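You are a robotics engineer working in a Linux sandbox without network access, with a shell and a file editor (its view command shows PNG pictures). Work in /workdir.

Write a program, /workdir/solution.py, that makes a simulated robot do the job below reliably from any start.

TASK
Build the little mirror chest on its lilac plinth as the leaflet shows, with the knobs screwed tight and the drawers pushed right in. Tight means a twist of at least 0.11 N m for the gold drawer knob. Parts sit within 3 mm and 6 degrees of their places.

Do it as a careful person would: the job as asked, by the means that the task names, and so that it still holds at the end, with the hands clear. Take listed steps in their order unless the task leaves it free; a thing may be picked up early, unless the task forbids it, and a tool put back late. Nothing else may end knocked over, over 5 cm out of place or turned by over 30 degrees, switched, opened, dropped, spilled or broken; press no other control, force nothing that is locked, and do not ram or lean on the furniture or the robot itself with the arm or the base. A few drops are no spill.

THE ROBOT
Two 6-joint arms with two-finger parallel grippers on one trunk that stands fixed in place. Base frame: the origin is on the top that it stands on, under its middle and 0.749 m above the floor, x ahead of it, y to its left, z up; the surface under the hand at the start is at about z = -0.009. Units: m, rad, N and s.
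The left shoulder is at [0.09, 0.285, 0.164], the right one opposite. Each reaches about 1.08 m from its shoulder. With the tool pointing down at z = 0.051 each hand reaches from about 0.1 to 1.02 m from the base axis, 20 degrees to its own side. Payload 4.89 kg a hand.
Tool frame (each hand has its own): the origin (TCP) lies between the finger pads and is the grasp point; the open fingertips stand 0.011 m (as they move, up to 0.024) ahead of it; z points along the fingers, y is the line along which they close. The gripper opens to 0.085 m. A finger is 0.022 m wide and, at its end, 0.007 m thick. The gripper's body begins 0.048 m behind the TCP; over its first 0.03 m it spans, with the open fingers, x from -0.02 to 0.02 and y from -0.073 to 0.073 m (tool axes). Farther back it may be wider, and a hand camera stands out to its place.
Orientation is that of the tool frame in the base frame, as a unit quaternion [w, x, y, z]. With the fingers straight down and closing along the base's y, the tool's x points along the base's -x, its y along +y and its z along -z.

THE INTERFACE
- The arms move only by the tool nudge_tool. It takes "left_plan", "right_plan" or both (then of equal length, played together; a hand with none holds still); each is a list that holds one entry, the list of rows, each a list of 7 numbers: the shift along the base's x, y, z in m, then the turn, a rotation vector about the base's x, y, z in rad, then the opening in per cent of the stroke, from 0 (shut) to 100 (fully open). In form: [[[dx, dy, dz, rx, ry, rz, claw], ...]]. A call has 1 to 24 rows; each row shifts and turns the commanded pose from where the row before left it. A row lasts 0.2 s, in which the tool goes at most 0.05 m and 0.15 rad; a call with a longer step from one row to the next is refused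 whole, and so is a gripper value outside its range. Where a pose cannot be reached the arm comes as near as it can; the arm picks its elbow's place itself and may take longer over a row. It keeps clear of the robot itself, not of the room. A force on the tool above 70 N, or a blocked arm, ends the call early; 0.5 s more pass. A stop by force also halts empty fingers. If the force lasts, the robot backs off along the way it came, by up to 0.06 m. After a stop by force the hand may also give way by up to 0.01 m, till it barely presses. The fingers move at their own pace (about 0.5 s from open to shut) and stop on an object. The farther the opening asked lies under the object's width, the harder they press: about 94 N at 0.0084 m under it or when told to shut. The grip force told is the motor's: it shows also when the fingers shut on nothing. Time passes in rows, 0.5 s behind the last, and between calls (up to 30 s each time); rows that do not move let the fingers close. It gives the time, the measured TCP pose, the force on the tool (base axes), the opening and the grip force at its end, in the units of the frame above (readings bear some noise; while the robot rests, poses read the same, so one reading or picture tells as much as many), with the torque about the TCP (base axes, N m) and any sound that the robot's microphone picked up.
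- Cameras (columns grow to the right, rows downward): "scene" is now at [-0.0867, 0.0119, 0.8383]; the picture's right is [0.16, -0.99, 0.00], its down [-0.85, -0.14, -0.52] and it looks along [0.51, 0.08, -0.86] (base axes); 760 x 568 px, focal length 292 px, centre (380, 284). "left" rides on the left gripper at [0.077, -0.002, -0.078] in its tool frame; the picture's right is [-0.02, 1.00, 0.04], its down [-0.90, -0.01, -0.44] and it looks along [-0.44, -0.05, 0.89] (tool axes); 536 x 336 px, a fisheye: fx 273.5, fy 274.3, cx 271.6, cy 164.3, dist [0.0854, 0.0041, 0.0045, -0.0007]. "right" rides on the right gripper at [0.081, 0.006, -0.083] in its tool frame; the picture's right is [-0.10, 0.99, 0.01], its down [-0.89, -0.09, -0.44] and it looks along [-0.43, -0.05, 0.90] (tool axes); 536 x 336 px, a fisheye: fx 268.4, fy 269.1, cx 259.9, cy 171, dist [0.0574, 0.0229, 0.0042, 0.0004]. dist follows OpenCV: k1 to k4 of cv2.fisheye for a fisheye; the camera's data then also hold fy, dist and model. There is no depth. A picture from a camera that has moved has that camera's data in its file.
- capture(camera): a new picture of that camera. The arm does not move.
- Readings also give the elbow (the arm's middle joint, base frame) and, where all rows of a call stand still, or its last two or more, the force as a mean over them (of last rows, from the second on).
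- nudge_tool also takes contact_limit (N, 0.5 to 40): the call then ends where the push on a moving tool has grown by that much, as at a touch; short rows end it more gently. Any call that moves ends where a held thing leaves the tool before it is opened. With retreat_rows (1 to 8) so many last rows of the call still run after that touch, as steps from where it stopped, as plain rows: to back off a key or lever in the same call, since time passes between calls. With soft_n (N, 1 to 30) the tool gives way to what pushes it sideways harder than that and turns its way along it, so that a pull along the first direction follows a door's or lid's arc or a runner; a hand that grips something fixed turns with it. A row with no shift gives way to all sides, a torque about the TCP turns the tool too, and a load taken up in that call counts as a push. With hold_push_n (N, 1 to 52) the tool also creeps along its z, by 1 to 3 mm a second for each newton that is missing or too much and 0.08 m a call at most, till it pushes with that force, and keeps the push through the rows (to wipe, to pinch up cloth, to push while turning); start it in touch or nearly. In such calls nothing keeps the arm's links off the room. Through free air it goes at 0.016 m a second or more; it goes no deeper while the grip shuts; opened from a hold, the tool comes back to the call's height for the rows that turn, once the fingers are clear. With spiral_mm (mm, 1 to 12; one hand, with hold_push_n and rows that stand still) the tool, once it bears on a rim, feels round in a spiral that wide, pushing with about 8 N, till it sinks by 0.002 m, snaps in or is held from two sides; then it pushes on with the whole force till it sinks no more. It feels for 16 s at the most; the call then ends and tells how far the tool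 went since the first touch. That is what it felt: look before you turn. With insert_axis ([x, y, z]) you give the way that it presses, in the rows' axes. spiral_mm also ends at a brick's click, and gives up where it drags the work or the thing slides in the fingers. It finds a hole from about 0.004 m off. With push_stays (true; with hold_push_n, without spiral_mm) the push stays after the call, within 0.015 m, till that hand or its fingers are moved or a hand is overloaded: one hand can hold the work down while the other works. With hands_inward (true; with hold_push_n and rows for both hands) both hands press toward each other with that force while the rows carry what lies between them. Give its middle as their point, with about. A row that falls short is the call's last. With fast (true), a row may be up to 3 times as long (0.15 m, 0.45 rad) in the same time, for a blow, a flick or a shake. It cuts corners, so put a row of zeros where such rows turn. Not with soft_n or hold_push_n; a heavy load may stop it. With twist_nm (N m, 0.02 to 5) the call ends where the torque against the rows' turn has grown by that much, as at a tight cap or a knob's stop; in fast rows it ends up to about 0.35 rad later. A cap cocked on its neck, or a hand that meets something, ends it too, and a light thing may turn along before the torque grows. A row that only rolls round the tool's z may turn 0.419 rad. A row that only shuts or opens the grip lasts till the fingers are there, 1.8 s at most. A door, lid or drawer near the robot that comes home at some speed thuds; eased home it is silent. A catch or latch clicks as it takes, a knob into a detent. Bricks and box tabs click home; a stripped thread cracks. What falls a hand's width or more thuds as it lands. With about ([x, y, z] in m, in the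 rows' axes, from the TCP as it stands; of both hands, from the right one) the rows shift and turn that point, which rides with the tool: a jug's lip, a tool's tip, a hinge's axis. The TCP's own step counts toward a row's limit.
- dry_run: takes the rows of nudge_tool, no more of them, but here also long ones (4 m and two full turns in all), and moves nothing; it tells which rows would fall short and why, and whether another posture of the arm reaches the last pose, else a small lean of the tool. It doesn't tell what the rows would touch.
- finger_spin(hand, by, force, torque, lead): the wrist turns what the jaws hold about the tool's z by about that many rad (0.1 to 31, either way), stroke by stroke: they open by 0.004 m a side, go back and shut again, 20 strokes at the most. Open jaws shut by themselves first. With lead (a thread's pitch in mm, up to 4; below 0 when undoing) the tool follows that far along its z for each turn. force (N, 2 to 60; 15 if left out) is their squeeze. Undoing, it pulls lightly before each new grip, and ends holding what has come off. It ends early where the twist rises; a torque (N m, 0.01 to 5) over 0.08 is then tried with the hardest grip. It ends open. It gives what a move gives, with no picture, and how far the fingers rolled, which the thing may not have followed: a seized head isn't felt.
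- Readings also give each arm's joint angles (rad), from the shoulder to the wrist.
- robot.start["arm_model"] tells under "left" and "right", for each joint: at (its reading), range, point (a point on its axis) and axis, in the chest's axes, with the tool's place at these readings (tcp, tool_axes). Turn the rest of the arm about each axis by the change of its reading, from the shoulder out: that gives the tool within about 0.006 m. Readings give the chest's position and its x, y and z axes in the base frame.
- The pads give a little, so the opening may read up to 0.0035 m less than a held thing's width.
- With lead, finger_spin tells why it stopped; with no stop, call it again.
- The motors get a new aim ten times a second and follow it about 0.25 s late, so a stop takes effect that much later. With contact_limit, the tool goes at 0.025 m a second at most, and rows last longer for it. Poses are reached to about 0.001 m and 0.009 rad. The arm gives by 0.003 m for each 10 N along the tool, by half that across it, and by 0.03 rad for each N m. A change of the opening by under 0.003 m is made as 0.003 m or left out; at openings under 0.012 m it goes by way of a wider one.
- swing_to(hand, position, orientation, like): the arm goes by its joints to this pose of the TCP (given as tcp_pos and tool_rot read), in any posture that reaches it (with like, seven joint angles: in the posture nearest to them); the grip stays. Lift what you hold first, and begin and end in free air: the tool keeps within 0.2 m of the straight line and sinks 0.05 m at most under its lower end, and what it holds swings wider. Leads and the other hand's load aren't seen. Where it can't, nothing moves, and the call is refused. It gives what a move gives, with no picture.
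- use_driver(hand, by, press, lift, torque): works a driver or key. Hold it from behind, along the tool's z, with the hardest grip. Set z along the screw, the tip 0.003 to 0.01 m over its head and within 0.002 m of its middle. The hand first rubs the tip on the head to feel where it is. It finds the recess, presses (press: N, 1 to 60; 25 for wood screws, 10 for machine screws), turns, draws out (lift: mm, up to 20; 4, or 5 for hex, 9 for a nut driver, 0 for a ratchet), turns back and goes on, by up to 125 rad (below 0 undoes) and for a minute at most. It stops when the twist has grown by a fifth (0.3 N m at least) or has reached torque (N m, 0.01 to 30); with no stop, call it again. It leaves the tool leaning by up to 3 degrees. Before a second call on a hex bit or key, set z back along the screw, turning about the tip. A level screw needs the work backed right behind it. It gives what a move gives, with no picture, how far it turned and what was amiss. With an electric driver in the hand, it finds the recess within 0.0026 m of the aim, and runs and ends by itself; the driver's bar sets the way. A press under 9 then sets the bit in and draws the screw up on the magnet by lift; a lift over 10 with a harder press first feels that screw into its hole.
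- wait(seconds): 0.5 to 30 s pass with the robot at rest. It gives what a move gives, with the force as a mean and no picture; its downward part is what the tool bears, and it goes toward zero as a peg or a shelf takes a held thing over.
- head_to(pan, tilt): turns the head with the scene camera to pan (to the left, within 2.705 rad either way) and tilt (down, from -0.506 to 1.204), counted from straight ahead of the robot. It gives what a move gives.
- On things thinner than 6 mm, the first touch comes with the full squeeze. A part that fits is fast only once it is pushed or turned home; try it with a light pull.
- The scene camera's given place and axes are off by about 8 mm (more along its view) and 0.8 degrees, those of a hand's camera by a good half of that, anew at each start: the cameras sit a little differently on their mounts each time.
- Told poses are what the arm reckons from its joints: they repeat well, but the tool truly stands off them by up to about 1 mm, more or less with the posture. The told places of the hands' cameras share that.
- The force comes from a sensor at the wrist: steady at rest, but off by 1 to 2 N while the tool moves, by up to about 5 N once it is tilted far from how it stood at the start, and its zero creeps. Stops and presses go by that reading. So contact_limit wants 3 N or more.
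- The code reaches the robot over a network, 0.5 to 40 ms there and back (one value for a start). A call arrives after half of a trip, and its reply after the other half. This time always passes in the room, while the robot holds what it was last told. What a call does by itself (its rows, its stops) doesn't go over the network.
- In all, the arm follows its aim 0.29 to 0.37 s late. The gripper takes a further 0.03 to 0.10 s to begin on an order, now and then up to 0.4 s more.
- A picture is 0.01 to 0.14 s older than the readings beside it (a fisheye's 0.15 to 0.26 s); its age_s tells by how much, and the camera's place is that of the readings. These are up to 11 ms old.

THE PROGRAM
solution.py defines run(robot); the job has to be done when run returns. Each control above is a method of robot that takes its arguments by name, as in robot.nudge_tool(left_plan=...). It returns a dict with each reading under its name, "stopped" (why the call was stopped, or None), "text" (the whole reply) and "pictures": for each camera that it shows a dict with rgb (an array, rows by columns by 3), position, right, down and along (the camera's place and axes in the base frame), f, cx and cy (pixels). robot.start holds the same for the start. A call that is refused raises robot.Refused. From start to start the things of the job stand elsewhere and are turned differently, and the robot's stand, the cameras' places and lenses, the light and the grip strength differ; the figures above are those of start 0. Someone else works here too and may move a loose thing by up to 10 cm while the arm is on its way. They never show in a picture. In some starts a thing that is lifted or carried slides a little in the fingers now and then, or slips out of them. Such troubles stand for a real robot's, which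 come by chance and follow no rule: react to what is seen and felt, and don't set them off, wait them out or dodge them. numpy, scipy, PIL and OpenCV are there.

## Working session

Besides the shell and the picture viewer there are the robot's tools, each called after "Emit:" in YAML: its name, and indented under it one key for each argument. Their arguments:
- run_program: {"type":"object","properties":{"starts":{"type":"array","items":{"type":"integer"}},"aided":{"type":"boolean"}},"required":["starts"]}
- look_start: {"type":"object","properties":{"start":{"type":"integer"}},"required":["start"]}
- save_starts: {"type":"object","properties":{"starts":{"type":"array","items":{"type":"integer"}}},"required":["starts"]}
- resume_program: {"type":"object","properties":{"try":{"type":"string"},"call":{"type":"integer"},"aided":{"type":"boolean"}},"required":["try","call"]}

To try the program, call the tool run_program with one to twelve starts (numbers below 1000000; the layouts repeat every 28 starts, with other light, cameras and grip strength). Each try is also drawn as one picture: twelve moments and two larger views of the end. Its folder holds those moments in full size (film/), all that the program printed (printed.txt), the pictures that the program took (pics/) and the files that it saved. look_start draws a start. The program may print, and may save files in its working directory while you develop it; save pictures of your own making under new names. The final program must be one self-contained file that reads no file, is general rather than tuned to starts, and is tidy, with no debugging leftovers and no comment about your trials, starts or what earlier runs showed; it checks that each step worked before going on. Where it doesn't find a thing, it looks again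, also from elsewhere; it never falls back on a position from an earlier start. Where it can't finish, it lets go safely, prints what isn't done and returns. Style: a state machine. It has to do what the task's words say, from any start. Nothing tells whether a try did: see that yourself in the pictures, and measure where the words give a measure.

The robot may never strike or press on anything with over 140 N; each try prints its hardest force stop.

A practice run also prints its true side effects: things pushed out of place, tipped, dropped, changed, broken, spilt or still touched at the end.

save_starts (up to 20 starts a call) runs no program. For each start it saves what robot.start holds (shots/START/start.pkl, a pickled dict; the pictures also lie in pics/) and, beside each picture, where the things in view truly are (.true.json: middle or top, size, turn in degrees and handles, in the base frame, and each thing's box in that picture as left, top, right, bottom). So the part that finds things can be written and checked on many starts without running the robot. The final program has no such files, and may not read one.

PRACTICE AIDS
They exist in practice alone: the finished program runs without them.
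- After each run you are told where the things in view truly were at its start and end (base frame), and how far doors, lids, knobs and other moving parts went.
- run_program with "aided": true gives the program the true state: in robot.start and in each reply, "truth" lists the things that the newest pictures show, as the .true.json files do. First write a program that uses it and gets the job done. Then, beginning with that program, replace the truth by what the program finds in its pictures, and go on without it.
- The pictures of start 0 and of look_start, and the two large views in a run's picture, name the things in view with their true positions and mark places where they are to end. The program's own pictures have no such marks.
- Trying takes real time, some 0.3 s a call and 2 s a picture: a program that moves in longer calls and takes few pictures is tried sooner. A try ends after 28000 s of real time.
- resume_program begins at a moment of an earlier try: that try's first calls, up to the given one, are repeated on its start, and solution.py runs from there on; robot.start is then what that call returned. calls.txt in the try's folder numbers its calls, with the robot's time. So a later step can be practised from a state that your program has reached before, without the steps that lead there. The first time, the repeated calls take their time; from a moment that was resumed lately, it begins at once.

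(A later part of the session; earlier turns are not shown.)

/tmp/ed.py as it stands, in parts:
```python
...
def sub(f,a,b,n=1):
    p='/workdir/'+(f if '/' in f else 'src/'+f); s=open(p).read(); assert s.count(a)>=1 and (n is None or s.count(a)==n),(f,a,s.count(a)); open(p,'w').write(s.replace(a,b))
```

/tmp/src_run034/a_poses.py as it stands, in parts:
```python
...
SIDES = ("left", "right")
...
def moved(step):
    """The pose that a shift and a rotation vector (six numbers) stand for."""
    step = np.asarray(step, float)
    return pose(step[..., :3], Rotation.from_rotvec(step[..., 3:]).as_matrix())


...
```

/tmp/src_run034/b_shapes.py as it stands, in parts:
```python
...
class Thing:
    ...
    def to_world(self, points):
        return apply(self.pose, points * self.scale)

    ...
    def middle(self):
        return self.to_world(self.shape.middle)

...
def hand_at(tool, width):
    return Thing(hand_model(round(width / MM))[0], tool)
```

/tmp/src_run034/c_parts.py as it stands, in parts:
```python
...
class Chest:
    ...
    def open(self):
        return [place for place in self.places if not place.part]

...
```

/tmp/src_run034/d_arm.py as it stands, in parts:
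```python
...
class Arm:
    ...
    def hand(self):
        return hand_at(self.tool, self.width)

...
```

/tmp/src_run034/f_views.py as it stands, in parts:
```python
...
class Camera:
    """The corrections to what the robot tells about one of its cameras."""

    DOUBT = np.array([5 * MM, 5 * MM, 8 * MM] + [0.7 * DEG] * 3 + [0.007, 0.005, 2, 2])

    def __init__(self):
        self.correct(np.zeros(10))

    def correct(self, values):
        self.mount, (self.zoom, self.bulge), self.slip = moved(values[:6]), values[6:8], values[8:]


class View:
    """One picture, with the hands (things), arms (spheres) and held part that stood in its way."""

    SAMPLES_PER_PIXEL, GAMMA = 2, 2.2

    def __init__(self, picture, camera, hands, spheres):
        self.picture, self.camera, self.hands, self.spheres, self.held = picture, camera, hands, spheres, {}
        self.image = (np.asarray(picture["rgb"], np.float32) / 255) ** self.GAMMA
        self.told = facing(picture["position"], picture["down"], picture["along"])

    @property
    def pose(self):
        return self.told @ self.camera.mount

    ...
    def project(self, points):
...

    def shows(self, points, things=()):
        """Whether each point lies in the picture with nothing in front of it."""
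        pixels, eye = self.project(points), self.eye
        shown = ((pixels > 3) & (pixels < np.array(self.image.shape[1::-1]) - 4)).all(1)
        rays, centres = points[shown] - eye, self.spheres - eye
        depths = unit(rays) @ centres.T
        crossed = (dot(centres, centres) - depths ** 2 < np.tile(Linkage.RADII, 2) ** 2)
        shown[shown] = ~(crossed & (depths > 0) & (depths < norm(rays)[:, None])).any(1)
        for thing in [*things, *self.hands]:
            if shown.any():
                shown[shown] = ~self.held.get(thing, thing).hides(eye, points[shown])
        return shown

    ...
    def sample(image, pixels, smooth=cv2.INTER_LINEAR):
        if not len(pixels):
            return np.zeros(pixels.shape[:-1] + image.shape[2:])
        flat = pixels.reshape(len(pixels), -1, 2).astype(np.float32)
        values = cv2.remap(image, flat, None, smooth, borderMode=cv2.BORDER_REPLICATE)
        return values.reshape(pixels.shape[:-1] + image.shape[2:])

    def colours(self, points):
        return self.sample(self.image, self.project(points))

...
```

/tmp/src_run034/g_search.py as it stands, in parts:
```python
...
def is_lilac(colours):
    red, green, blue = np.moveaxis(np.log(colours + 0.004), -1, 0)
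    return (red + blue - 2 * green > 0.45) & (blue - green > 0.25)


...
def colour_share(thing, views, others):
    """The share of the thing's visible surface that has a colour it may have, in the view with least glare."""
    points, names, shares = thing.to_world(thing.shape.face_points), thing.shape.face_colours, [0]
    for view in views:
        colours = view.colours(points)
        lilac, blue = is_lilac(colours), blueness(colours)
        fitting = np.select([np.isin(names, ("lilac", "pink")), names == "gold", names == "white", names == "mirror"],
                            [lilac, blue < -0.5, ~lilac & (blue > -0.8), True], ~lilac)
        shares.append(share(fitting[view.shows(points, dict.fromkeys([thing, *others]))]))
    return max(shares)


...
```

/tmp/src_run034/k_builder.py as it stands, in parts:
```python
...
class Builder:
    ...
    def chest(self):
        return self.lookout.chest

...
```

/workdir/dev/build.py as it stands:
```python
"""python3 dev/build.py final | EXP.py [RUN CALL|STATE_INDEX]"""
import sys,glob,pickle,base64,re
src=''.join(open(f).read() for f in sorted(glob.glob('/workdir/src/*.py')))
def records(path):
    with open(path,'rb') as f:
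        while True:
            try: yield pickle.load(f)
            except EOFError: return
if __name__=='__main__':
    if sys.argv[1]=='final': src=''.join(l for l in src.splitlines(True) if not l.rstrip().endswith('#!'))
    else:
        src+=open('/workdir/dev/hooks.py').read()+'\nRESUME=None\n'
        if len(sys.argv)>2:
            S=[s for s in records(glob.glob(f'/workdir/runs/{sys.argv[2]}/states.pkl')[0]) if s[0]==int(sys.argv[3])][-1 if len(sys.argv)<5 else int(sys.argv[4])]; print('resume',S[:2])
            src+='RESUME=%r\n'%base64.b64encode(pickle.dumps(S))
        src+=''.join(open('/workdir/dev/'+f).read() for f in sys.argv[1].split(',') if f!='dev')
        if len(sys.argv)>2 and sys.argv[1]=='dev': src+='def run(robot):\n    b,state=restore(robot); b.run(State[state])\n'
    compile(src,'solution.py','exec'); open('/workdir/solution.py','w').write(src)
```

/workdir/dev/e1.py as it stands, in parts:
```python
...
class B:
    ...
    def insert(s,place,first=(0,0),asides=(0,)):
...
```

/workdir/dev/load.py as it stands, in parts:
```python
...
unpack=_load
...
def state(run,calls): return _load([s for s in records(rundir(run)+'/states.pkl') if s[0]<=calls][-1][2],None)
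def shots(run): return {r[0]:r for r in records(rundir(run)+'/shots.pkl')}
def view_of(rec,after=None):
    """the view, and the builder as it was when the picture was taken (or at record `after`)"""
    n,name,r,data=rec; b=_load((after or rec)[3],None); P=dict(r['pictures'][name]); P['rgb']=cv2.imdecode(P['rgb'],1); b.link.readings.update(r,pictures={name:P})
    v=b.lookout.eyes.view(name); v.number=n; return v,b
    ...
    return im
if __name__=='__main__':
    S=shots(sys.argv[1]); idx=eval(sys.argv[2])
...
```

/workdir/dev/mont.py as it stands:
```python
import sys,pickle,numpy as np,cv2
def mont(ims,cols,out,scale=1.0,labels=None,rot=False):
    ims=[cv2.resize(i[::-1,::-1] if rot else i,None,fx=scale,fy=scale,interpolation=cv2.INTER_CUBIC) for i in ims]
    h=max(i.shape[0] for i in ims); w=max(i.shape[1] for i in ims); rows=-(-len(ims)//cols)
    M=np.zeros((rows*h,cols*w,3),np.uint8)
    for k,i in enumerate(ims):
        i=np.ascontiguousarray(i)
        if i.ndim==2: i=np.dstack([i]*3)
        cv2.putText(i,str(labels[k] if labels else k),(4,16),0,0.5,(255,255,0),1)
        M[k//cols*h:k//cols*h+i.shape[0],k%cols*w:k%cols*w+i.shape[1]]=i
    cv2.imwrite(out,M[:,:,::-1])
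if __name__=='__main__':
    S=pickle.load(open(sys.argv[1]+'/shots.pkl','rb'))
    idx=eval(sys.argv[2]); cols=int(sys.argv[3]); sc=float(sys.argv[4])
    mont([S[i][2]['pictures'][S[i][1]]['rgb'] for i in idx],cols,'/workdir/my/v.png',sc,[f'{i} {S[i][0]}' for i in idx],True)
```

```bash
cd /workdir && cat src/b_shapes.py | sed -n 1,215p
```

```text
# ------------------------------------------------------------------ shapes

Solid = namedtuple("Solid", "colour low high round")


def box(colour, x, y, z):
    """A block in mm; each extent is a (from, to) pair or a centred length."""
    low, high = np.array([(-e / 2, e / 2) if np.isscalar(e) else sorted(e) for e in (x, y, z)]).T
    return Solid(colour, low * MM, high * MM, False)


def disc(colour, diameter, z):
    return box(colour, diameter, diameter, z)._replace(round=True)


class Shape:
    """Blocks and upright cylinders, less those of the colour "hole", with points on their
    edges and faces. The clarity is less than one if it mirrors its background, which hides edges."""

    def __init__(self, solids, spacing=3 * MM, rounding=0.0, clarity=1.0):
        self.solids, self.rounding, self.clarity = solids, rounding, clarity
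        self.colours = np.array([solid.colour for solid in solids])
        self.middles = np.array([(solid.low + solid.high) / 2 for solid in solids])
        self.halves = np.array([(solid.high - solid.low) / 2 for solid in solids])
        self.round = np.array([solid.round for solid in solids])
        self.full = self.colours != "hole"
        self.low = (self.middles - self.halves)[self.full].min(0)
        self.high = (self.middles + self.halves)[self.full].max(0)
        self.middle, self.radius = (self.low + self.high) / 2, norm(self.high - self.low) / 2
        if spacing:
            self.sample_edges(spacing)
            self.sample_faces(1.5 * spacing)
            self.corners = (self.middles[:, None] + self.halves[:, None] * CORNERS)[~self.round].reshape(-1, 3)
            self.cover = np.vstack([self.corners, self.edge_points[::3]])

    def gaps(self, points):
        """The signed distance from each point to each solid."""
        q = np.abs(points[..., None, :] - self.middles)
        if self.round.any():
            q[..., 0] = np.where(self.round, np.hypot(q[..., 0], q[..., 1]), q[..., 0])
            q[..., 1] *= ~self.round
        q -= self.halves
        return norm(np.maximum(q, 0)) + np.minimum(q.max(-1), 0)

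    def contains(self, points):
        inside = self.gaps(points) < 0
        return inside[..., self.full].any(-1) & ~inside[..., ~self.full].any(-1)

    def blocks(self, eye, points):
        """Whether the shape lies between the eye and each point."""
        halves = self.halves[self.full]
        start = (eye - self.middles[self.full]) / halves
        ray = (points - eye)[:, None] / halves
        ray[np.abs(ray) < 1e-9] = 1e-9
        near = ((-np.sign(ray) - start) / ray).max(2)
        far = ((np.sign(ray) - start) / ray).min(2)
        if self.round.any():
            a, b = dot(ray[..., :2], ray[..., :2]), dot(ray[..., :2], start[:, :2])
            square = b * b - a * (dot(start[:, :2], start[:, :2]) - 1)
            root = np.where(self.round[self.full], np.sign(square) * np.abs(square) ** 0.5, np.inf)
            near, far = np.maximum(near, (-b - root) / a), np.minimum(far, (-b + root) / a)
        return ((near < far) & (far > 0) & (near < 1)).any(1)

    def sample_edges(self, spacing):
        """Points on the outer edges, with each edge's direction and its two faces' normals."""
        samples = []
        for middle, half, is_round in zip(self.middles, self.halves, self.round):
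            if is_round:
                rays = heading(np.linspace(0, 2 * np.pi, 8 + int(6 * half[0] / spacing))[1:])
                samples += [(middle + half * (ray + end * EZ), ray, EZ)
                            for ray in rays for end in (-1, 1)]
                continue
            for k, (i, j) in itertools.product(range(3), itertools.product((-1, 1), repeat=2)):
                along, u, v = np.roll(np.eye(3), -k, 0)
                count = max(1, round(2 * half[k] / spacing))
                samples += [(middle + half * (share * along + i * u + j * v), u, v)
                            for share in (np.arange(count) + 0.5) * 2 / count - 1]
        points, u, v = np.moveaxis(np.array(samples), 1, 0)
        around = np.stack([u + v, u - v, -u - v, v - u], 1)
        filled = self.contains(points[:, None] + around * 0.05 * MM)
        keep = (filled.sum(1) == 1) & (self.colour_at(points) != "pink")
        out = -(around * filled[..., None]).sum(1)
        self.edge_points, self.edge_ways = points[keep], np.cross(u, v)[keep]
        self.edge_faces = np.stack([w * dot(w, out)[:, None] for w in (u, v)], 1)[keep]

    def sample_faces(self, spacing):
        """Points just off the outer faces, with their colours."""
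        faces = []
        for middle, half, is_round in zip(self.middles, self.halves, self.round):
            counts = np.ceil(2 * half / spacing).astype(int)
            for k, end in itertools.product(range(3), (-1, 1)):
                shares = [(np.arange(n) + 0.5) * 2 / n - 1 for n in counts]
                shares[k] = [end]
                grid = np.array(list(itertools.product(*shares)))
                out = np.tile(end * np.eye(3)[k], (len(grid), 1))
                if is_round:
                    grid[:, :2] = unit(grid[:, :2]) * np.abs(grid[:, :2]).max(1, keepdims=True)
                    out = out if k == 2 else unit(grid * [1, 1, 0])
                points, lift = middle + half * grid, out * 0.05 * MM
                faces.append((points + lift)[self.contains(points - lift) & ~self.contains(points + lift)])
        self.face_points = np.vstack(faces)
        self.face_colours = self.colour_at(self.face_points)

    def colour_at(self, points):
        return self.colours[self.full][self.gaps(points)[:, self.full].argmin(1)]

    def outline(self, eye):
        """The edges and the cylinders' contours as seen from the eye: points where they appear,
        points just off the surface there, their directions, and the way out across a silhouette."""
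        views = dot(self.edge_faces, (eye - self.edge_points)[:, None])
        crease = (views > 0).all(1, keepdims=True)
        shares = unit(np.where(crease, 1, np.abs(views[:, ::-1])))
        out = self.edge_faces.sum(1)
        parts = [(self.edge_points + self.rounding * ((shares - 1)[..., None] * self.edge_faces).sum(1),
                  self.edge_points + out * 0.02 * MM, self.edge_ways, out * ~crease)]
        for middle, half in zip(self.middles[self.round], self.halves[self.round]):
            x, y = (eye - middle)[:2]
            swing = np.arccos(min(1, half[0] / np.hypot(x, y)))
            out = heading(np.arctan2(y, x) + np.repeat([-swing, swing], 4))
            points = middle + half * (out + np.tile([-0.6, -0.2, 0.2, 0.6], 2)[:, None] * EZ)
            parts.append((points, points + out * 0.02 * MM, np.tile(EZ, (8, 1)), out))
        return map(np.vstack, zip(*parts))


class Thing:
    """A shape at some pose and scale."""

    def __init__(self, shape, where, scale=1.0):
        self.shape, self.pose, self.scale = shape, where, scale

    def at(self, x=0, y=0, z=0):
        """The thing's frame, shifted by mm of its drawing."""
        return self.pose @ pose(np.array([x, y, z]) * MM * self.scale)

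    def placed(self, where):
        """A copy of the thing at another pose."""
        other = copy.copy(self)
        other.pose = where
        return other

    def to_world(self, points):
        return apply(self.pose, points * self.scale)

    def to_own(self, points):
        return (points - self.pose[:3, 3]) @ self.pose[:3, :3] / self.scale

    @property
    def middle(self):
        return self.to_world(self.shape.middle)

    def gap(self, points, far):
        """The distance from each point to the thing, or far if it is more than that."""
        own = self.to_own(points)
        margin = far / self.scale
        near = ((own > self.shape.low - margin) & (own < self.shape.high + margin)).all(-1)
        gap = np.full(near.shape, far)
        if near.any():
            gap[near] = self.shape.gaps(own[near])[:, self.shape.full].min(1) * self.scale
        return np.minimum(gap, far)

    def hides(self, eye, points):
        hidden = norm(np.cross(unit(points - eye), self.middle - eye)) < self.shape.radius * self.scale
        if hidden.any():
            hidden[hidden] = self.shape.blocks(self.to_own(eye), self.to_own(points[hidden]))
        return hidden


def move_all(things, move):
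    for thing in things:
        thing.pose = move @ thing.pose


def fingertip(width):
    """How far the fingertips stand ahead of the TCP at that opening."""
    return np.sqrt(0.0575 ** 2 - (width / 2 - 0.0057) ** 2) - 0.033


def finger_solids(width):
    """Both fingers with their links, in the tool frame."""
    y, z = width / 2 / MM, fingertip(width) / MM
    blocks = [(22, y, y + 8, z - 38, z), (22, y + 6, y + 14, z - 38, z - 15),
              (28, y + 2, y + 22, z - 45, z - 28), (40, y + 1, y + 15, z - 58, z - 38),
              (28, y + 15, y + 32, z - 58, z - 39), (40, 0, y + 8, -75, z - 56),
              (24, y + 18, y / 2 + 52, z - 72, z - 54), (24, 30, y / 4 + 62, -94, z - 70)]
    return [box("black", wide, (side * inner, side * outer), (back, front))
            for wide, inner, outer, back, front in blocks for side in (1, -1)]


HAND_BODY = [disc("black", 80, (-150, -66)), box("black", (36, 96), 36, (-108, -66)),
             box("black", (-62, -36), 36, (-108, -78))]


@functools.lru_cache(maxsize=None)
def hand_model(width_mm):
    """The hand's shape at that opening and points that cover it."""
    shape = Shape(finger_solids(width_mm * MM) + HAND_BODY, 5 * MM)
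    points = np.vstack([shape.corners, shape.edge_points, shape.face_points])
    cell = np.where(points[:, 2:] > -0.015, 4.5 * MM, 13 * MM)
    return shape, points[np.unique(np.round(points / cell) * cell, axis=0, return_index=True)[1]]


def hand_points(width, load=None):
    """Points that cover the hand and its load (a thing posed in the tool frame)."""
    points = hand_model(round(width / MM))[1]
    return np.vstack([points, load.to_world(load.shape.cover)]) if load else points


def hand_at(tool, width):
    return Thing(hand_model(round(width / MM))[0], tool)
```

```bash
cd /workdir && cat > /tmp/t4.py <<'E'
exec(open('/workdir/dev/load.py').read().split("if __name__")[0])
import pickle
O=pickle.load(open('/tmp/cols.pkl','rb'))
seen=set(); D=[]
for run,R in O.items():
    if run[4:] in seen: continue
    seen.add(run[4:]); F={'left':[],'right':[]}
    for rec in records('runs/'+run+'/shots.pkl'):
        if rec[0]>52: break
        if rec[1]=='scene': continue
        v,b=view_of(rec); arm=b.desk.arms[SIDES.index(rec[1])]
        h=hand_at(arm.tool,arm.width); p=h.shape.middles[:6]; 
        pts=h.to_world((h.shape.middles[:6,None]+.5*h.shape.halves[:6,None]*np.random.default_rng(0).uniform(-1,1,(60,3))).reshape(-1,3))
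        px=v.project(pts); ok=((px>3)&(px<[532,332])).all(1)
        F[rec[1]].append(v.colours(pts[ok]).mean(0))
    s=run[-7:]
    for side in F:
        c=np.array(F[side]); r,g,b=np.log(c).T; m=r+b-2*g
        w=np.log(R[side,'white']+.004).T; wm=np.median(w[0]+w[2]-2*w[1]); wb=np.median(w[2]-w[0])
        l=np.log(R[side,'lilac']+.004).T; lm=np.median(l[0]+l[2]-2*l[1]); lb=np.median(l[2]-l[0])
        s+=' | %.3f m %5.2f+-%.2f w %5.2f l %5.2f; b %5.2f+-%.2f w %5.2f'%(c.mean(),np.median(m),m.std(),wm-np.median(m),lm-np.median(m),np.median(b-r),(b-r).std(),wb-np.median(b-r))
    print(s)
E
python3 /tmp/t4.py
```

```text
start10 | 0.077 m  0.13+-0.11 w -0.15 l  0.68; b -0.37+-0.20 w  0.36 | 0.026 m  0.50+-0.04 w -0.11 l  0.85; b  0.05+-0.22 w  0.05
start14 | 0.055 m  0.16+-0.04 w -0.13 l  0.69; b  0.10+-0.07 w  0.04 | 0.024 m  0.24+-0.06 w -0.07 l  0.87; b  0.04+-0.13 w  0.07
start15 | 0.040 m  0.01+-0.09 w -0.09 l  0.87; b  0.48+-0.06 w  0.00 | 0.052 m  0.01+-0.09 w -0.01 l  0.79; b  0.13+-0.08 w -0.01
start16 | 0.048 m  0.07+-0.10 w -0.12 l  0.73; b  0.15+-0.13 w  0.09 | 0.059 m -0.13+-0.08 w -0.10 l  0.80; b  0.63+-0.07 w -0.20
start17 | 0.047 m -0.07+-0.02 w -0.04 l  0.82; b  0.28+-0.06 w  0.04 | 0.038 m -0.22+-0.12 w -0.06 l  0.76; b  0.09+-0.26 w  0.22
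start18 | 0.026 m  0.10+-0.05 w -0.13 l  0.79; b  0.39+-0.06 w -0.02 | 0.042 m  0.22+-0.05 w -0.03 l  0.83; b  0.45+-0.16 w -0.01
start19 | 0.069 m -0.28+-0.07 w -0.10 l  0.83; b  0.32+-0.05 w  0.06 | 0.068 m  0.04+-0.07 w -0.04 l  0.89; b  0.51+-0.15 w -0.08
start20 | 0.028 m  0.19+-0.09 w -0.11 l  0.88; b  0.08+-0.13 w  0.00 | 0.037 m -0.20+-0.06 w -0.01 l  0.91; b  0.27+-0.21 w -0.06
start21 | 0.016 m -0.31+-0.04 w -0.09 l  0.88; b  0.97+-0.05 w -0.16 | 0.042 m -0.15+-0.09 w -0.05 l  1.02; b  0.55+-0.15 w  0.01
start24 | 0.018 m  0.07+-0.08 w -0.11 l  0.90; b  0.47+-0.10 w  0.20 | 0.020 m  0.30+-0.07 w -0.09 l  0.84; b  0.38+-0.04 w  0.00
start50 | 0.059 m  0.38+-0.12 w -0.03 l  0.87; b  0.12+-0.22 w  0.20 | 0.023 m  0.32+-0.09 w -0.12 l  0.89; b  0.29+-0.08 w  0.00
_start9 | 0.032 m  0.22+-0.05 w -0.16 l  0.71; b  0.48+-0.04 w -0.07 | 0.045 m -0.05+-0.13 w -0.04 l  0.84; b  0.43+-0.12 w -0.07
_start2 | 0.014 m  0.19+-0.04 w -0.12 l  0.74; b  0.53+-0.04 w -0.08 | 0.015 m  0.25+-0.06 w -0.09 l  0.77; b  0.38+-0.03 w -0.05
start25 | 0.105 m  0.38+-0.08 w -0.08 l  0.75; b -0.13+-0.16 w  0.29 | 0.095 m  0.20+-0.12 w -0.15 l  0.69; b -0.27+-0.19 w  0.27
start26 | 0.040 m  0.22+-0.05 w -0.12 l  0.77; b  0.28+-0.10 w  0.07 | 0.048 m  0.30+-0.08 w -0.10 l  0.72; b  0.19+-0.12 w  0.06
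start27 | 0.013 m -0.11+-0.06 w -0.12 l  0.86; b  0.56+-0.06 w -0.13 | 0.042 m -0.13+-0.08 w -0.03 l  0.83; b  0.41+-0.10 w -0.05
start35 | 0.031 m -0.17+-0.05 w -0.05 l  0.80; b  0.42+-0.05 w -0.08 | 0.036 m -0.14+-0.07 w -0.03 l  0.74; b  0.36+-0.09 w -0.09
_start5 | 0.063 m  0.14+-0.06 w -0.03 l  0.81; b  0.46+-0.12 w  0.08 | 0.044 m  0.08+-0.05 w -0.07 l  0.64; b  0.43+-0.09 w -0.10
start28 | 0.026 m -0.02+-0.06 w -0.09 l  0.74; b  0.27+-0.22 w  0.12 | 0.019 m -0.03+-0.05 w -0.11 l  0.81; b  0.60+-0.08 w -0.09
start29 | 0.054 m -0.04+-0.06 w -0.17 l  0.64; b  0.34+-0.05 w  0.02 | 0.057 m -0.22+-0.08 w -0.10 l  0.74; b  0.43+-0.12 w -0.05
start30 | 0.045 m -0.33+-0.04 w -0.12 l  0.79; b  0.74+-0.07 w -0.11 | 0.017 m  0.04+-0.11 w -0.04 l  0.78; b  0.25+-0.10 w -0.04
start31 | 0.040 m  0.14+-0.06 w -0.07 l  0.75; b  0.46+-0.06 w -0.03 | 0.071 m  0.33+-0.05 w -0.07 l  0.67; b  0.51+-0.05 w -0.11
start36 | 0.059 m  0.37+-0.11 w -0.15 l  0.75; b  0.34+-0.06 w  0.05 | 0.056 m -0.03+-0.08 w -0.18 l  0.78; b  0.44+-0.09 w -0.10
start37 | 0.077 m  0.18+-0.05 w -0.09 l  0.49; b  0.26+-0.14 w  0.07 | 0.047 m  0.09+-0.10 w -0.09 l  0.77; b  0.05+-0.23 w -0.02
start42 | 0.049 m  0.03+-0.06 w -0.10 l  0.79; b  0.19+-0.08 w  0.04 | 0.037 m -0.02+-0.07 w -0.01 l  0.81; b -0.01+-0.18 w  0.12
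start43 | 0.040 m  0.37+-0.05 w -0.08 l  0.65; b  0.20+-0.04 w -0.06 | 0.096 m -0.21+-0.08 w  0.01 l  0.68; b  0.29+-0.07 w -0.08
start46 | 0.054 m -0.30+-0.05 w -0.14 l  0.66; b  0.32+-0.05 w  0.07 | 0.013 m -0.35+-0.07 w -0.05 l  0.88; b  0.35+-0.10 w  0.07
start47 | 0.026 m -0.21+-0.03 w -0.08 l  0.83; b  0.52+-0.03 w -0.02 | 0.033 m -0.25+-0.06 w -0.01 l  0.85; b  0.49+-0.07 w -0.13
start49 | 0.057 m -0.04+-0.05 w -0.11 l  0.81; b  0.14+-0.15 w  0.13 | 0.075 m -0.04+-0.05 w -0.07 l  0.84; b -0.21+-0.17 w  0.20
start54 | 0.084 m  0.05+-0.04 w -0.13 l  0.74; b  0.50+-0.04 w  0.03 | 0.064 m -0.04+-0.09 w -0.07 l  0.77; b  0.41+-0.16 w  0.08
```

```bash
cd /workdir && cat dev/ed.py && cat dev/hooks.py | head -70 && grep -n "View\b\|Eyes\|Camera" dev/fake.py | head
```

```text
import re
def sub(f,a,b,n=1):
    p='/workdir/'+(f if '/' in f else 'src/'+f); s=open(p).read(); assert s.count(a)>=1 and (n is None or s.count(a)==n),(f,a,s.count(a)); open(p,'w').write(s.replace(a,b))


# ---- development hooks
import pickle,time,io,base64,zlib,traceback,os
np.set_printoptions(suppress=True,linewidth=220,legacy="1.25")
_G=globals(); _S=dict(calls=0,n=0,link=None)
def _names(): return {**{k:v for k,v in _G.items() if isinstance(v,(type,Shape))and not k.startswith('_') and k!='Rotation'},**{'kind '+k:v for k,v in KINDS.items()}}
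def _dump(b):
    ids={id(v):k for k,v in _names().items()}; ids[id(b.link.robot)]='robot'; f=io.BytesIO()
    class P(pickle.Pickler):
        def persistent_id(s,o): return ids.get(id(o)) or ('none' if isinstance(o,View) else None)
    r=b.link.readings; b.link.readings={k:v for k,v in r.items() if k not in('pictures',)}
    P(f).dump(b); b.link.readings=r; return zlib.compress(f.getvalue())
def _load(data,robot):
    N={**_names(),'robot':robot,'none':None}
    class U(pickle.Unpickler):
        def persistent_load(s,k): return N[k]
    b=U(io.BytesIO(zlib.decompress(data))).load()
    for t in b.desk.things: t.shape=next((s for s in RACKS if np.allclose(s.high,t.shape.high)),t.shape)
    for t in b.desk.things: t.__dict__.setdefault('examined',False)
    b.lookout.__dict__.setdefault('searches',2)
    for a in b.desk.arms: a.__dict__.setdefault('snagged',False)
    return b
def mm(v,d=1): return np.round(np.asarray(v,float)*1000,d).tolist()
def r1(v,d=1): return np.round(np.asarray(v,float),d).tolist()
def rel(a,b):
    s=step_between(pose(),inverse(a)@b); return mm(s[:3])+r1(s[3:]/DEG)
def note(*a):
    with open('log.txt','a') as f: print('%5.0f #%d'%(_S['link'].readings['time'] if _S['link'] else 0,_S['calls']),*[round(float(x),2) if isinstance(x,(float,np.floating)) else x for x in a],file=f)
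def said(r): return ' | '.join(l for l in r.get('text','').split('\n') if l.strip() and not l.startswith(('time','left_','right_','chest','head','left joints','right joints','taken')))
_call=Link.call
def _counted(self,control,**k):
    _S['link']=self; _S['calls']+=1; r=_call(self,control,**k); t=said(r)
    if t and not all(x.startswith(('hardest','stops so')) for x in t.split(' | ')): note('   said:',t.replace('the force on the tool changed by as much as was asked','TOUCH').replace("; the commanded pose now lies on the row's line, as far along as the tool got",'')[:300])
    return r
Link.call=_counted
_look=Eyes.look
def _kept(self,name):
    v=_look(self,name); os.makedirs('.',exist_ok=True); v.number=_S['calls']
    with open('shots.pkl','ab') as f:
        P=dict(v.picture); P['rgb']=cv2.imencode('.png',np.asarray(P['rgb']))[1]
        pickle.dump((v.number,name,{**{k:x for k,x in self.link.readings.items() if k not in('pictures','arm_model','text')},'pictures':{name:P}},_dump(_S['b']) if 'b' in _S else None),f)
    return v
Eyes.look=_kept
def checkpoint(b,state):
    _S.update(b=b,state=state); note('==',state)
    with open('states.pkl','ab') as f: pickle.dump((_S['calls'],state,_dump(b)),f)
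def restore(robot):
    calls,state,data=pickle.loads(base64.b64decode(RESUME)); b=_load(data,robot); _S.update(calls=calls,b=b,link=b.link); b.link.readings.update(robot.start); return b,state
TRUE={'short':'short wall','long':'long wall','chest top':'top','floral':'drawer','post':'post','pane':'pane','rail':'rail','knob':'knob'}
def true_pose(t): return pose([*t['centre'][:2],t['foot_top_z'][0]])@turned(EZ*t['yaw']*DEG)
def why(d,arm,T,width,**k):
    q,m=arm.linkage.solve(T[None]); c=d.clearance(arm,T,width,**k)[0]
    if m[0]<=0: return 'reach %s'%r1(q[0],2)
    gaps,things,beside=Desk.last; names=['desk','desk-wrist']+[n+x for n in [['pole','plateL','plateR','corner','leaflet'][d.fixtures.index(t)] if t in d.fixtures else 'hand2' if t is beside else getattr(getattr(t,'kind',0),'name','rack/plinth') for t in things] for x in('','-arm')]+['hand-self','hand-other','arm-other','wrist-self','hand-wrist']
    i=int(np.argmin([g.min() for g in gaps])); return '%s[%d] %.0f'%(names[i],gaps[i].argmin(),c*1000) if c<.03 else 'ok'
def no_way(d,arm,goal):
    w=max(arm.width,arm.opening); load=arm.load and arm.load.placed(arm.hold); o=d.other(arm)
    for n,T in(('from',arm.aim),('to',goal)):
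        note('no way',arm.side,n,mm(T[:3,3],0),r1(T[:3,2]),[why(d,arm,d.lifted(T,h,w,load),w,load=load) for h in(-1,.012,.06,.135)],'| beside',why(d,arm,T,w,load=load,beside=o.hand),len(d.refuges(arm,T)))
    note('no way: other can go',[d.route(o,p,arm.hand) is not None for p in d.refuges(arm,[goal,arm.aim])[:4]],o.busy)
42:    room=G['find_room']; e=g.Eyes(g.Link(f),[g.Arm(g.Link(f),s) for s in g.SIDES]); v=e.view('scene'); G['find_room']=lambda view,h:room(v,h)
48:    g.Screwing.wrench=wrench; g.Eyes.look=G['_look']
```

```bash
cd /workdir && cat > /tmp/ed1.py <<'E'
import sys; sys.path.insert(0,'/workdir/dev')
from ed import sub
sub('f_views.py','''    """The corrections to what the robot tells about one of its cameras."""
''','''    """The corrections to what the robot tells about one of its cameras, and to its colour cast."""
''')
sub('f_views.py','''        self.correct(np.zeros(10))

''','''        self.correct(np.zeros(10))
        self.greys = np.ones((1, 3), np.float32)

''')
sub('f_views.py','''moved(values[:6]), values[6:8], values[8:]
''','''moved(values[:6]), values[6:8], values[8:]

    def cast(self, greys):
        """The colour cast, judging by these colours of grey things and by all earlier ones."""
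        self.greys = np.vstack([self.greys, (greys + 1e-4) / (greys.mean(1, keepdims=True) + 1e-4)])
        return np.median(self.greys, 0)
''')
sub('f_views.py','''    """One picture, with the hands (things), arms (spheres) and held part that stood in its way."""
''','''    """One picture, with the hands (things), arms (spheres) and held part that stood in its way.

    Its colours are balanced on the fingers, which are grey.
    """
''')
sub('f_views.py','''picture["down"], picture["along"])

''','''picture["down"], picture["along"])
        fingers = self.project(np.vstack([hand.to_world(hand.shape.middles) for hand in hands]))
        self.image /= camera.cast(self.sample(cv2.blur(self.image, (5, 5)), fingers[self.frames(fingers)]))

''')
sub('f_views.py','''    def shows(self, points, things=()):
        """Whether each point lies in the picture with nothing in front of it."""
        pixels, eye = self.project(points), self.eye
        shown = ((pixels > 3) & (pixels < np.array(self.image.shape[1::-1]) - 4)).all(1)
''','''    def frames(self, pixels):
        return ((pixels > 3) & (pixels < np.array(self.image.shape[1::-1]) - 4)).all(1)

    def shows(self, points, things=()):
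        """Whether each point lies in the picture with nothing in front of it."""
        shown, eye = self.frames(self.project(points)), self.eye
''')
sub('dev/hooks.py','''    for a in b.desk.arms: a.__dict__''','''    for c in b.lookout.eyes.cameras.values(): c.__dict__.setdefault('greys',np.ones((1,3),np.float32))
    for a in b.desk.arms: a.__dict__''')
E
python3 /tmp/ed1.py; cat > /tmp/t4.py <<'E'
exec(open('/workdir/dev/load.py').read().split("if __name__")[0])
import pickle
O=pickle.load(open('/tmp/cols.pkl','rb'))
seen=set(); D=[]
def mb(c): r,g,b=np.log(c+.004).T; return np.array([np.median(r+b-2*g),np.median(b-r)])
ims=[]
for run,R in O.items():
    if run[4:] in seen: continue
    seen.add(run[4:]); cams={n:Camera() for n in('left','right','scene')}; first={}
    st=[s for s in records('runs/'+run+'/states.pkl') if s[1]=='CHOOSE'][0]; B=unpack(st[2],None)
    for rec in records('runs/'+run+'/shots.pkl'):
        if rec[0]>52: break
        v,b=view_of(rec); v=View(v.picture,cams[rec[1]],v.hands,v.spheres); first.setdefault(rec[1],np.median(v.camera.greys,0))
        if rec[1]=='scene':
            t=B.chest.plinth; pl=mb(v.colours(t.to_world(t.shape.face_points[t.shape.face_points[:,2]>.015]*[.7,.5,1])))
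            lf=B.desk.fixtures[-1]; p=lf.to_world(np.array([(0,lf.shape.middle[1]+y,z) for y in np.linspace(-.15,.15,30) for z in(.04,.06,.08,.1)])); wl=mb(v.colours(p))
            im=np.asarray(v.picture['rgb']).copy()
            for u in v.project(np.vstack([h.to_world(h.shape.middles) for h in v.hands])): cv2.circle(im,tuple(int(x) for x in u),1,(0,255,0),-1)
            ims.append(im[60:400,100:660])
    s=run[-7:]+' scene lilac %5.2f %5.2f white %5.2f %5.2f'%(*pl,*wl)
    for side in SIDES:
        c=np.median(cams[side].greys,0)
        s+=' | w1 %5.2f w %5.2f %5.2f l %5.2f %5.2f'%(mb(R[side,'white']/first[side])[0],*mb(R[side,'white']/c),*mb(R[side,'lilac']/c))
    print(s)
mont(ims[:4],2,'my/v.png',1,list(range(4)),False)
E
python3 /tmp/t4.py
```

```text
start10 scene lilac  0.95  0.23 white  0.08 -0.59 | w1 -0.09 w -0.12  0.11 l  0.71  0.69 | w1 -0.08 w -0.10  0.06 l  0.87  0.73
start14 scene lilac  1.11  0.03 white  0.20 -0.33 | w1 -0.06 w -0.14  0.01 l  0.68  0.39 | w1  0.08 w -0.05 -0.01 l  0.89  0.39
start15 scene lilac  1.02  0.38 white  0.10 -0.26 | w1 -0.13 w -0.11 -0.03 l  0.84  0.53 | w1 -0.12 w -0.06 -0.07 l  0.74  0.45
start16 scene lilac  1.01  0.32 white -0.02 -0.20 | w1 -0.18 w -0.13 -0.02 l  0.71  0.38 | w1 -0.24 w -0.14 -0.21 l  0.77  0.30
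start17 scene lilac  0.98  0.06 white  0.08 -0.11 | w1 -0.08 w -0.05  0.03 l  0.81  0.44 | w1  0.11 w  0.10 -0.11 l  0.92  0.24
start18 scene lilac  0.99  0.33 white -0.01 -0.21 | w1 -0.07 w -0.12 -0.09 l  0.80  0.37 | w1  0.02 w -0.06 -0.07 l  0.80  0.30
start19 scene lilac  1.03  0.35 white -0.12 -0.25 | w1 -0.12 w -0.09 -0.10 l  0.84  0.38 | w1 -0.06 w -0.02 -0.22 l  0.91  0.35
start20 scene lilac  1.20  0.30 white -0.04 -0.23 | w1  0.00 w -0.04 -0.01 l  0.95  0.57 | w1 -0.10 w  0.03 -0.08 l  0.95  0.47
start21 scene lilac  0.95  0.23 white -0.01 -0.30 | w1 -0.06 w -0.05 -0.25 l  0.92  0.14 | w1  0.02 w -0.02 -0.09 l  1.05  0.36
start24 scene lilac  1.00  0.28 white -0.07 -0.28 | w1 -0.01 w -0.06 -0.11 l  0.95  0.33 | w1 -0.14 w -0.07 -0.03 l  0.86  0.34
start50 scene lilac  0.97  0.39 white  0.12 -0.23 | w1 -0.22 w -0.09 -0.16 l  0.82  0.31 | w1  0.01 w -0.08  0.03 l  0.93  0.48
_start9 scene lilac  0.97  0.25 white -0.00 -0.30 | w1 -0.10 w -0.09 -0.17 l  0.78  0.20 | w1 -0.19 w -0.12 -0.18 l  0.76  0.22
_start2 scene lilac  0.87  0.30 white  0.01 -0.19 | w1 -0.04 w -0.10 -0.15 l  0.76  0.20 | w1 -0.15 w -0.10 -0.06 l  0.76  0.29
start25 scene lilac  0.96  0.26 white  0.06 -0.18 | w1 -0.01 w -0.09  0.15 l  0.74  0.58 | w1 -0.13 w -0.19  0.10 l  0.64  0.31
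start26 scene lilac  0.99  0.29 white  0.02 -0.29 | w1 -0.14 w -0.10 -0.03 l  0.79  0.37 | w1 -0.20 w -0.09 -0.12 l  0.73  0.31
start27 scene lilac  1.02  0.41 white -0.04 -0.29 | w1 -0.12 w -0.12 -0.16 l  0.87  0.30 | w1 -0.17 w -0.09 -0.13 l  0.77  0.37
start35 scene lilac  0.93  0.37 white -0.01 -0.22 | w1 -0.07 w -0.08 -0.08 l  0.77  0.46 | w1 -0.07 w -0.05 -0.12 l  0.72  0.39
_start5 scene lilac  0.87  0.29 white  0.08 -0.30 | w1 -0.01 w -0.02 -0.05 l  0.81  0.40 | w1 -0.12 w -0.05 -0.16 l  0.66  0.26
start28 scene lilac  1.21  0.31 white  0.18 -0.30 | w1 -0.02 w -0.04 -0.07 l  0.78  0.31 | w1 -0.18 w -0.07 -0.15 l  0.85  0.29
start29 scene lilac  0.86  0.27 white -0.02 -0.30 | w1 -0.15 w -0.14 -0.06 l  0.68  0.31 | w1 -0.19 w -0.14 -0.12 l  0.69  0.22
start30 scene lilac  0.90  0.29 white  0.10 -0.26 | w1 -0.19 w -0.13 -0.14 l  0.78  0.31 | w1  0.08 w -0.08 -0.12 l  0.74  0.36
start31 scene lilac  0.90  0.44 white  0.03 -0.25 | w1 -0.06 w -0.07 -0.04 l  0.75  0.48 | w1 -0.22 w -0.10 -0.14 l  0.64  0.31
start36 scene lilac  1.01  0.37 white -0.06 -0.14 | w1 -0.13 w -0.16 -0.09 l  0.75  0.35 | w1 -0.22 w -0.13 -0.13 l  0.83  0.36
start37 scene lilac  1.01 -0.25 white  0.11 -0.29 | w1 -0.06 w -0.09  0.04 l  0.49 -0.04 | w1 -0.01 w -0.06  0.02 l  0.80  0.25
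start42 scene lilac  0.95  0.33 white  0.06 -0.19 | w1  0.02 w -0.11 -0.03 l  0.79  0.36 | w1  0.11 w  0.02  0.08 l  0.84  0.42
start43 scene lilac  0.85  0.24 white  0.01 -0.26 | w1 -0.04 w -0.06 -0.11 l  0.66  0.36 | w1 -0.11 w -0.02 -0.15 l  0.64  0.37
start46 scene lilac  0.88  0.34 white  0.06 -0.24 | w1 -0.05 w -0.10 -0.02 l  0.70  0.30 | w1 -0.04 w -0.08  0.01 l  0.84  0.37
start47 scene lilac  1.07  0.38 white -0.03 -0.22 | w1 -0.10 w -0.10 -0.07 l  0.81  0.31 | w1 -0.13 w -0.04 -0.20 l  0.82  0.31
start49 scene lilac  1.07  0.18 white  0.06 -0.61 | w1 -0.10 w -0.11  0.03 l  0.81  0.63 | w1 -0.09 w -0.07  0.12 l  0.84  0.35
start54 scene lilac  0.99  0.33 white  0.05 -0.21 | w1 -0.15 w -0.12  0.00 l  0.75  0.34 | w1 -0.09 w -0.04 -0.02 l  0.81  0.36
```

View /workdir/my/v.png

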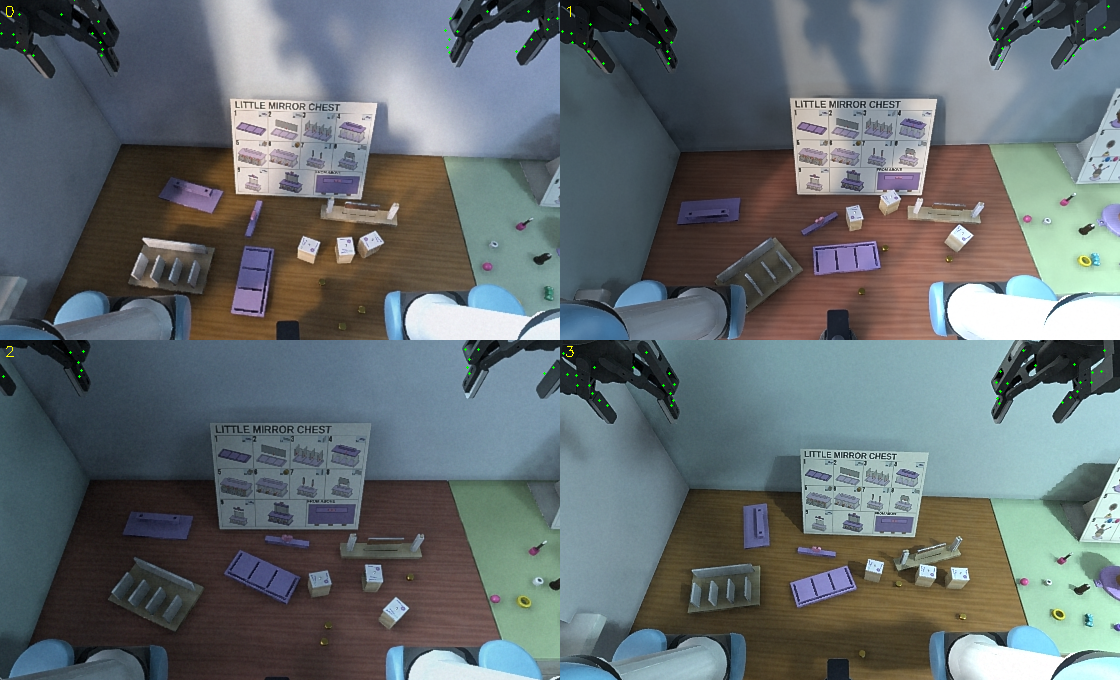

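```bash
cd /workdir && cat > /tmp/ed1.py <<'E'
import sys; sys.path.insert(0,'/workdir/dev')
from ed import sub
sub('g_search.py','> 0.45) & (blue - green > 0.25)','> 0.36) & (blue - green > 0.12)')
sub('g_search.py','blue < -0.5, ~lilac & (blue > -0.8)','blue < -0.85, ~lilac & (blue > -1.1)')
E
python3 /tmp/ed1.py; cat dev/bench.py; echo; cat dev/bench3.py
```

```text
"""first search of recorded runs against the truth"""
from load import *
import load,time
from multiprocessing import Pool
RUNS=[r[5:] for r in sorted(glob.glob('runs/030_*')+glob.glob('runs/025_*'))]
def first_search(run):
    st=[s for s in records(rundir(run)+'/states.pkl') if s[1]=='SEARCH'][0]; b=unpack(st[2],None); R=[]
    for r in records(rundir(run)+'/shots.pkl'):
        if r[0]>st[0]: R.append(r)
        if len(R)==12: break
    return b,[view_of(r)[0] for r in R]
def true_parts(run):
    s=int(run.split('start')[1])%28; return [(n,np.array(t['centre']),t['yaw']) for t in truth_of(39 if s==11 else s) for k,n in TRUE.items() if k in t['name']]
def one(run):
    b,V=first_search(run); L=b.lookout; L.searches=1; L.confirm=lambda p:log.append(('C',p.kind.name,mm(p.middle[:2],0))); log=[]; load.note=lambda *a:log.append(a); t0=time.time()
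    L.find_racks(V)
    for k in filter(L.missing,KINDS.values()): L.find_parts(k,V)
    T=true_parts(run); miss=[(n,mm(c[:2],0)) for n,c,_ in T if not any(p.kind.name==n and norm(p.middle[:2]-c[:2])<.008 for p in L.loose)]
    return '%s %.0fs miss %s %s %s'%(run,time.time()-t0,miss,[k for k in KINDS if L.missing(KINDS[k])],' '.join('%s%s'%(a[1][:2],','.join('%d'%(100*s) for s,_ in a[2] if s>.33)) if a[0]=='found' else 'R%d/%d'%tuple(100*s for s,_ in (a[1]+[(0,0)]*2)[:2]) if a[0]=='racks' else '?' if a[0]=='C' else '%d'%(100*a[-1]) for a in log))
if __name__=='__main__':
    for r in Pool(2).imap(one,sys.argv[1:] or RUNS): print(r)

"""6-dof search against the truth"""
from load import *
import load,time
from multiprocessing import Pool
CASES=[(run[5:],*c) for run in sorted(glob.glob('runs/029_*')) for c in pickle.load(open(run+'/drops.pkl','rb'))]
CASES+=[('030_start15','post',np.array([.478,-.321,0]),[n for n in shots('030_start15') if 985<n<=1001],[dict(centre=[.466,-.36,.047])]),('030_start18','short wall',np.array([.2,.113,0]),[n for n in shots('030_start18') if 237<n<=256],[dict(centre=[.176,.052,.049])])]
def case(c):
    run,name,p,ns,T=c; S=shots(run); b=view_of(S[ns[0]])[1]; L=b.desk.fixtures[4]; L.pose=L.at(-9); return b,[view_of(S[n])[0] for n in ns]
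def new(model,views,desk,region):
    found=[]
    field=EdgeField(model,views,desk,region)
    for part in (p for _ in range(3) if not any(s>.65 for s,_ in found) for p in field.guesses(5)):
        locate([part], views, desk.things, [slack(2, 2, 2, 2), slack(4, 8, 4, 8)], enough=0.85)
        if not overlaps(part, [thing for thing in desk.things if thing.shape not in RACKS], 3 * MM):
            shown = min(1, max(seen_share(part, view, desk.things) for view in views) / 0.8)
            found.append((likeness(part, views, desk.things) * colour_share(part, views, desk.things) * shown, part))
    return sorted(found, key=lambda pair: -pair[0])
def one(c):
    run,name,p,ns,T=c; b,V=case(c); t0=time.time(); b.desk.things=[t for t in b.desk.things if isinstance(t,Part) or t.shape in RACKS or t.shape is PLINTH or not(T and t.gap(np.array([T[0]['centre']]),1.)[0]<.003)]
    F=fallen_sightings(Part(KINDS[name],pose(),b.chest.scale),V,b.desk,around(p,.17))
    tag='%s:%d %s'%(run.split('start')[1],ns[0],name[:2])
    if not F: return tag+' none',np.zeros((170,200,3),np.uint8)
    s,part=F[0]; s=rating(part,V,b.desk,part.look_alikes); err=norm(part.middle[:2]-T[0]['centre'][:2])*1000 if T else -1; nxt=max([0]+[x for x,q in F if norm(q.middle-part.middle)>.008])
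    v=V[0]; im=cv2.getRectSubPix(draw(v,[part],(),1),(200,170),tuple(map(float,v.project(part.middle))))
    return '%s %.2f/%.2f e%.0f %.0fs'%(tag,s,nxt,err,time.time()-t0),im
if __name__=='__main__':
    C=sorted([c for c in CASES if len(sys.argv)<2 or c[1][:2] in sys.argv[1:]],key=lambda c:c[1]); R=Pool(2).map(one,C,1); print('; '.join(r[0] for r in R))
    mont([r[1] for r in R],9,'my/v.png',.85,[' '.join(r[0].split()[:3:2])[:12] for r in R],True)
```

```bash
cd /workdir && grep -n "TROUBLE" runs/034_start28/log.txt; n=$(grep -n "TROUBLE the right" runs/034_start28/log.txt | cut -d: -f1); sed -n "$((n-42)),$((n+12))p" runs/034_start28/log.txt | cut -c1-260
```

```text
180:  537 #357 TROUBLE the drawer is not between the fingers
452: 1884 #1064 TROUBLE the right fingers met something
 1599 #929    feel 1 [0.2, -0.3, 10.2] [-0.6, 5.9, -0.3]
 1613 #937    stroke 1.0 [-0.22, -1.1, -0.04, 0.01, -0.03, 0.03]
 1622 #941    stroke 1.0 [0.56, -0.3, 0.16, -0.01, 0.01, -0.0]
 1631 #945    stroke 1.0 [-0.22, -0.4, -0.04, 0.0, -0.03, 0.0]
 1640 #949    stroke 1.0 [0.21, 0.0, -0.37, -0.08, 0.05, 0.02]
 1652 #955    stroke 1.0 [-0.19, -0.1, 0.05, -0.02, 0.01, -0.0]
 1662 #960    stroke 1.0 [0.04, -0.1, -0.22, 0.01, 0.04, -0.0]
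 1671 #964    stroke 1.0 [0.04, -0.4, 0.51, 0.0, -0.0, -0.02]
 1682 #969    stroke 1.0 [0.04, -0.5, -0.22, -0.01, 0.01, -0.01]
 1693 #974    stroke 1.0 [0.0, -0.4, -0.0, 0.01, 0.0, -0.0]
 1703 #979    stroke 1.0 [-0.16, -0.6, 0.56, -0.01, -0.02, -0.01]
 1712 #983    stroke 1.0 [-0.13, -0.5, 0.66, 0.04, -0.05, 0.0]
 1722 #987    stroke 1.0 [0.36, -0.2, -0.2, -0.03, 0.01, 0.0]
 1731 #991    stroke 1.0 [0.12, -0.4, 0.07, 0.0, 0.0, -0.01]
 1740 #995    stroke 1.0 [0.07, -0.3, -0.12, 0.05, -0.02, 0.01]
 1751 #1000    stroke 1.0 [-0.06, -0.3, 0.54, -0.01, -0.04, 0.03]
 1760 #1004    stroke 1.0 [0.19, -0.2, 0.68, 0.02, -0.01, 0.01]
 1771 #1009    stroke 1.0 [0.15, -0.2, 0.17, -0.0, -0.04, 0.03]
 1780 #1013    stroke 1.0 [0.2, -0.3, 0.36, 0.01, 0.0, -0.02]
 1789 #1017    stroke 1.0 [0.09, -0.2, 0.7, 0.03, -0.03, -0.02]
 1798 #1021    stroke 1.0 [0.05, -0.2, 0.19, -0.0, -0.01, 0.0]
 1808 #1025    stroke 1.0 [0.31, -0.2, -0.4, -0.05, 0.03, -0.01]
 1817 #1029    stroke 1.0 [0.26, 0.0, -0.18, -0.04, 0.04, -0.0]
 1826 #1033    stroke 1.0 [0.1, -0.7, -0.03, 0.03, 0.0, -0.04]
 1835 #1037    stroke 1.0 [0.07, -0.1, -0.12, -0.09, -0.02, 0.04]
 1846 #1041    stroke 1.0 [1.54, 2.8, 2.59, 0.04, 0.01, 0.07]
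 1856 #1045    said: stopped in row 14 (right hand): the held thing left the tool; the commanded pose is now the measured one
 1857 #1046    stroke 1.0 [1.51, 0.1, 1.35, 0.04, -0.01, -0.02]
 1864 #1050    tighten [-1.96, 2.7, 3.44, 0.09, 0.12, -0.03]
 1865 #1051    tighten [-2.97, 3.5, 3.93, 0.04, -0.01, 0.1]
 1866 #1052    tighten [-4.25, 7.7, 6.45, -0.0, -0.04, 0.09]
 1868 #1053    said: stopped in row 3 (right hand): the held thing left the tool; the commanded pose is now the measured one
 1868 #1053    tighten [-0.48, 0.8, 1.27, 0.03, 0.1, 0.01]
 1869 #1054    tighten [-5.36, 8.1, 5.41, 0.09, 0.0, 0.19]
 1870 #1055    tighten [-4.86, 9.5, 4.96, -0.05, 0.01, 0.11]
 1872 #1056    tighten [-5.88, 8.6, 5.04, -0.0, -0.03, 0.2]
 1873 #1057    tighten [-5.01, 8.2, 7.08, 0.01, 0.09, 0.09]
 1874 #1058    tighten [-5.65, 9.4, 5.49, -0.06, -0.02, 0.24]
 1876 #1059    tighten [-5.44, 9.6, 3.98, -0.11, 0.07, 0.19]
 1877 #1060    tighten [-5.6, 10.1, 4.55, -0.05, 0.09, 0.22]
 1879 #1061    stroke 0.28 [-6.3, 11.4, 4.63, -0.15, -0.01, 0.06]
 1882 #1063    said: stopped in row 1 (right hand): the held thing left the tool; the commanded pose is now the measured one
 1884 #1064 TROUBLE the right fingers met something
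 1884 #1064 == RECOVER
 1888 #1067 == CHOOSE
 1888 #1067 plan Seating post left 3.28 tilt 0.0
 1888 #1067 == FETCH
 1900 #1071   part post 0.82 152 0.82 [-0.2, -0.2, 0.0, -0.0, 0.0, -0.3]
 1904 #1075   groove [0.95]
 1904 #1075 == CHOOSE
 1904 #1075 plan Seating post left 3.28 tilt 0.0
 1904 #1075 == FETCH
 1910 #1078   part post 0.9 254 0.9 [-0.0, -0.1, 0.0, 0.0, -0.1, -0.3]
 1918 #1083   grip 14.8 14.8 [-0.1, 0.7, 0.6]
 1920 #1084 == DELIVER
```

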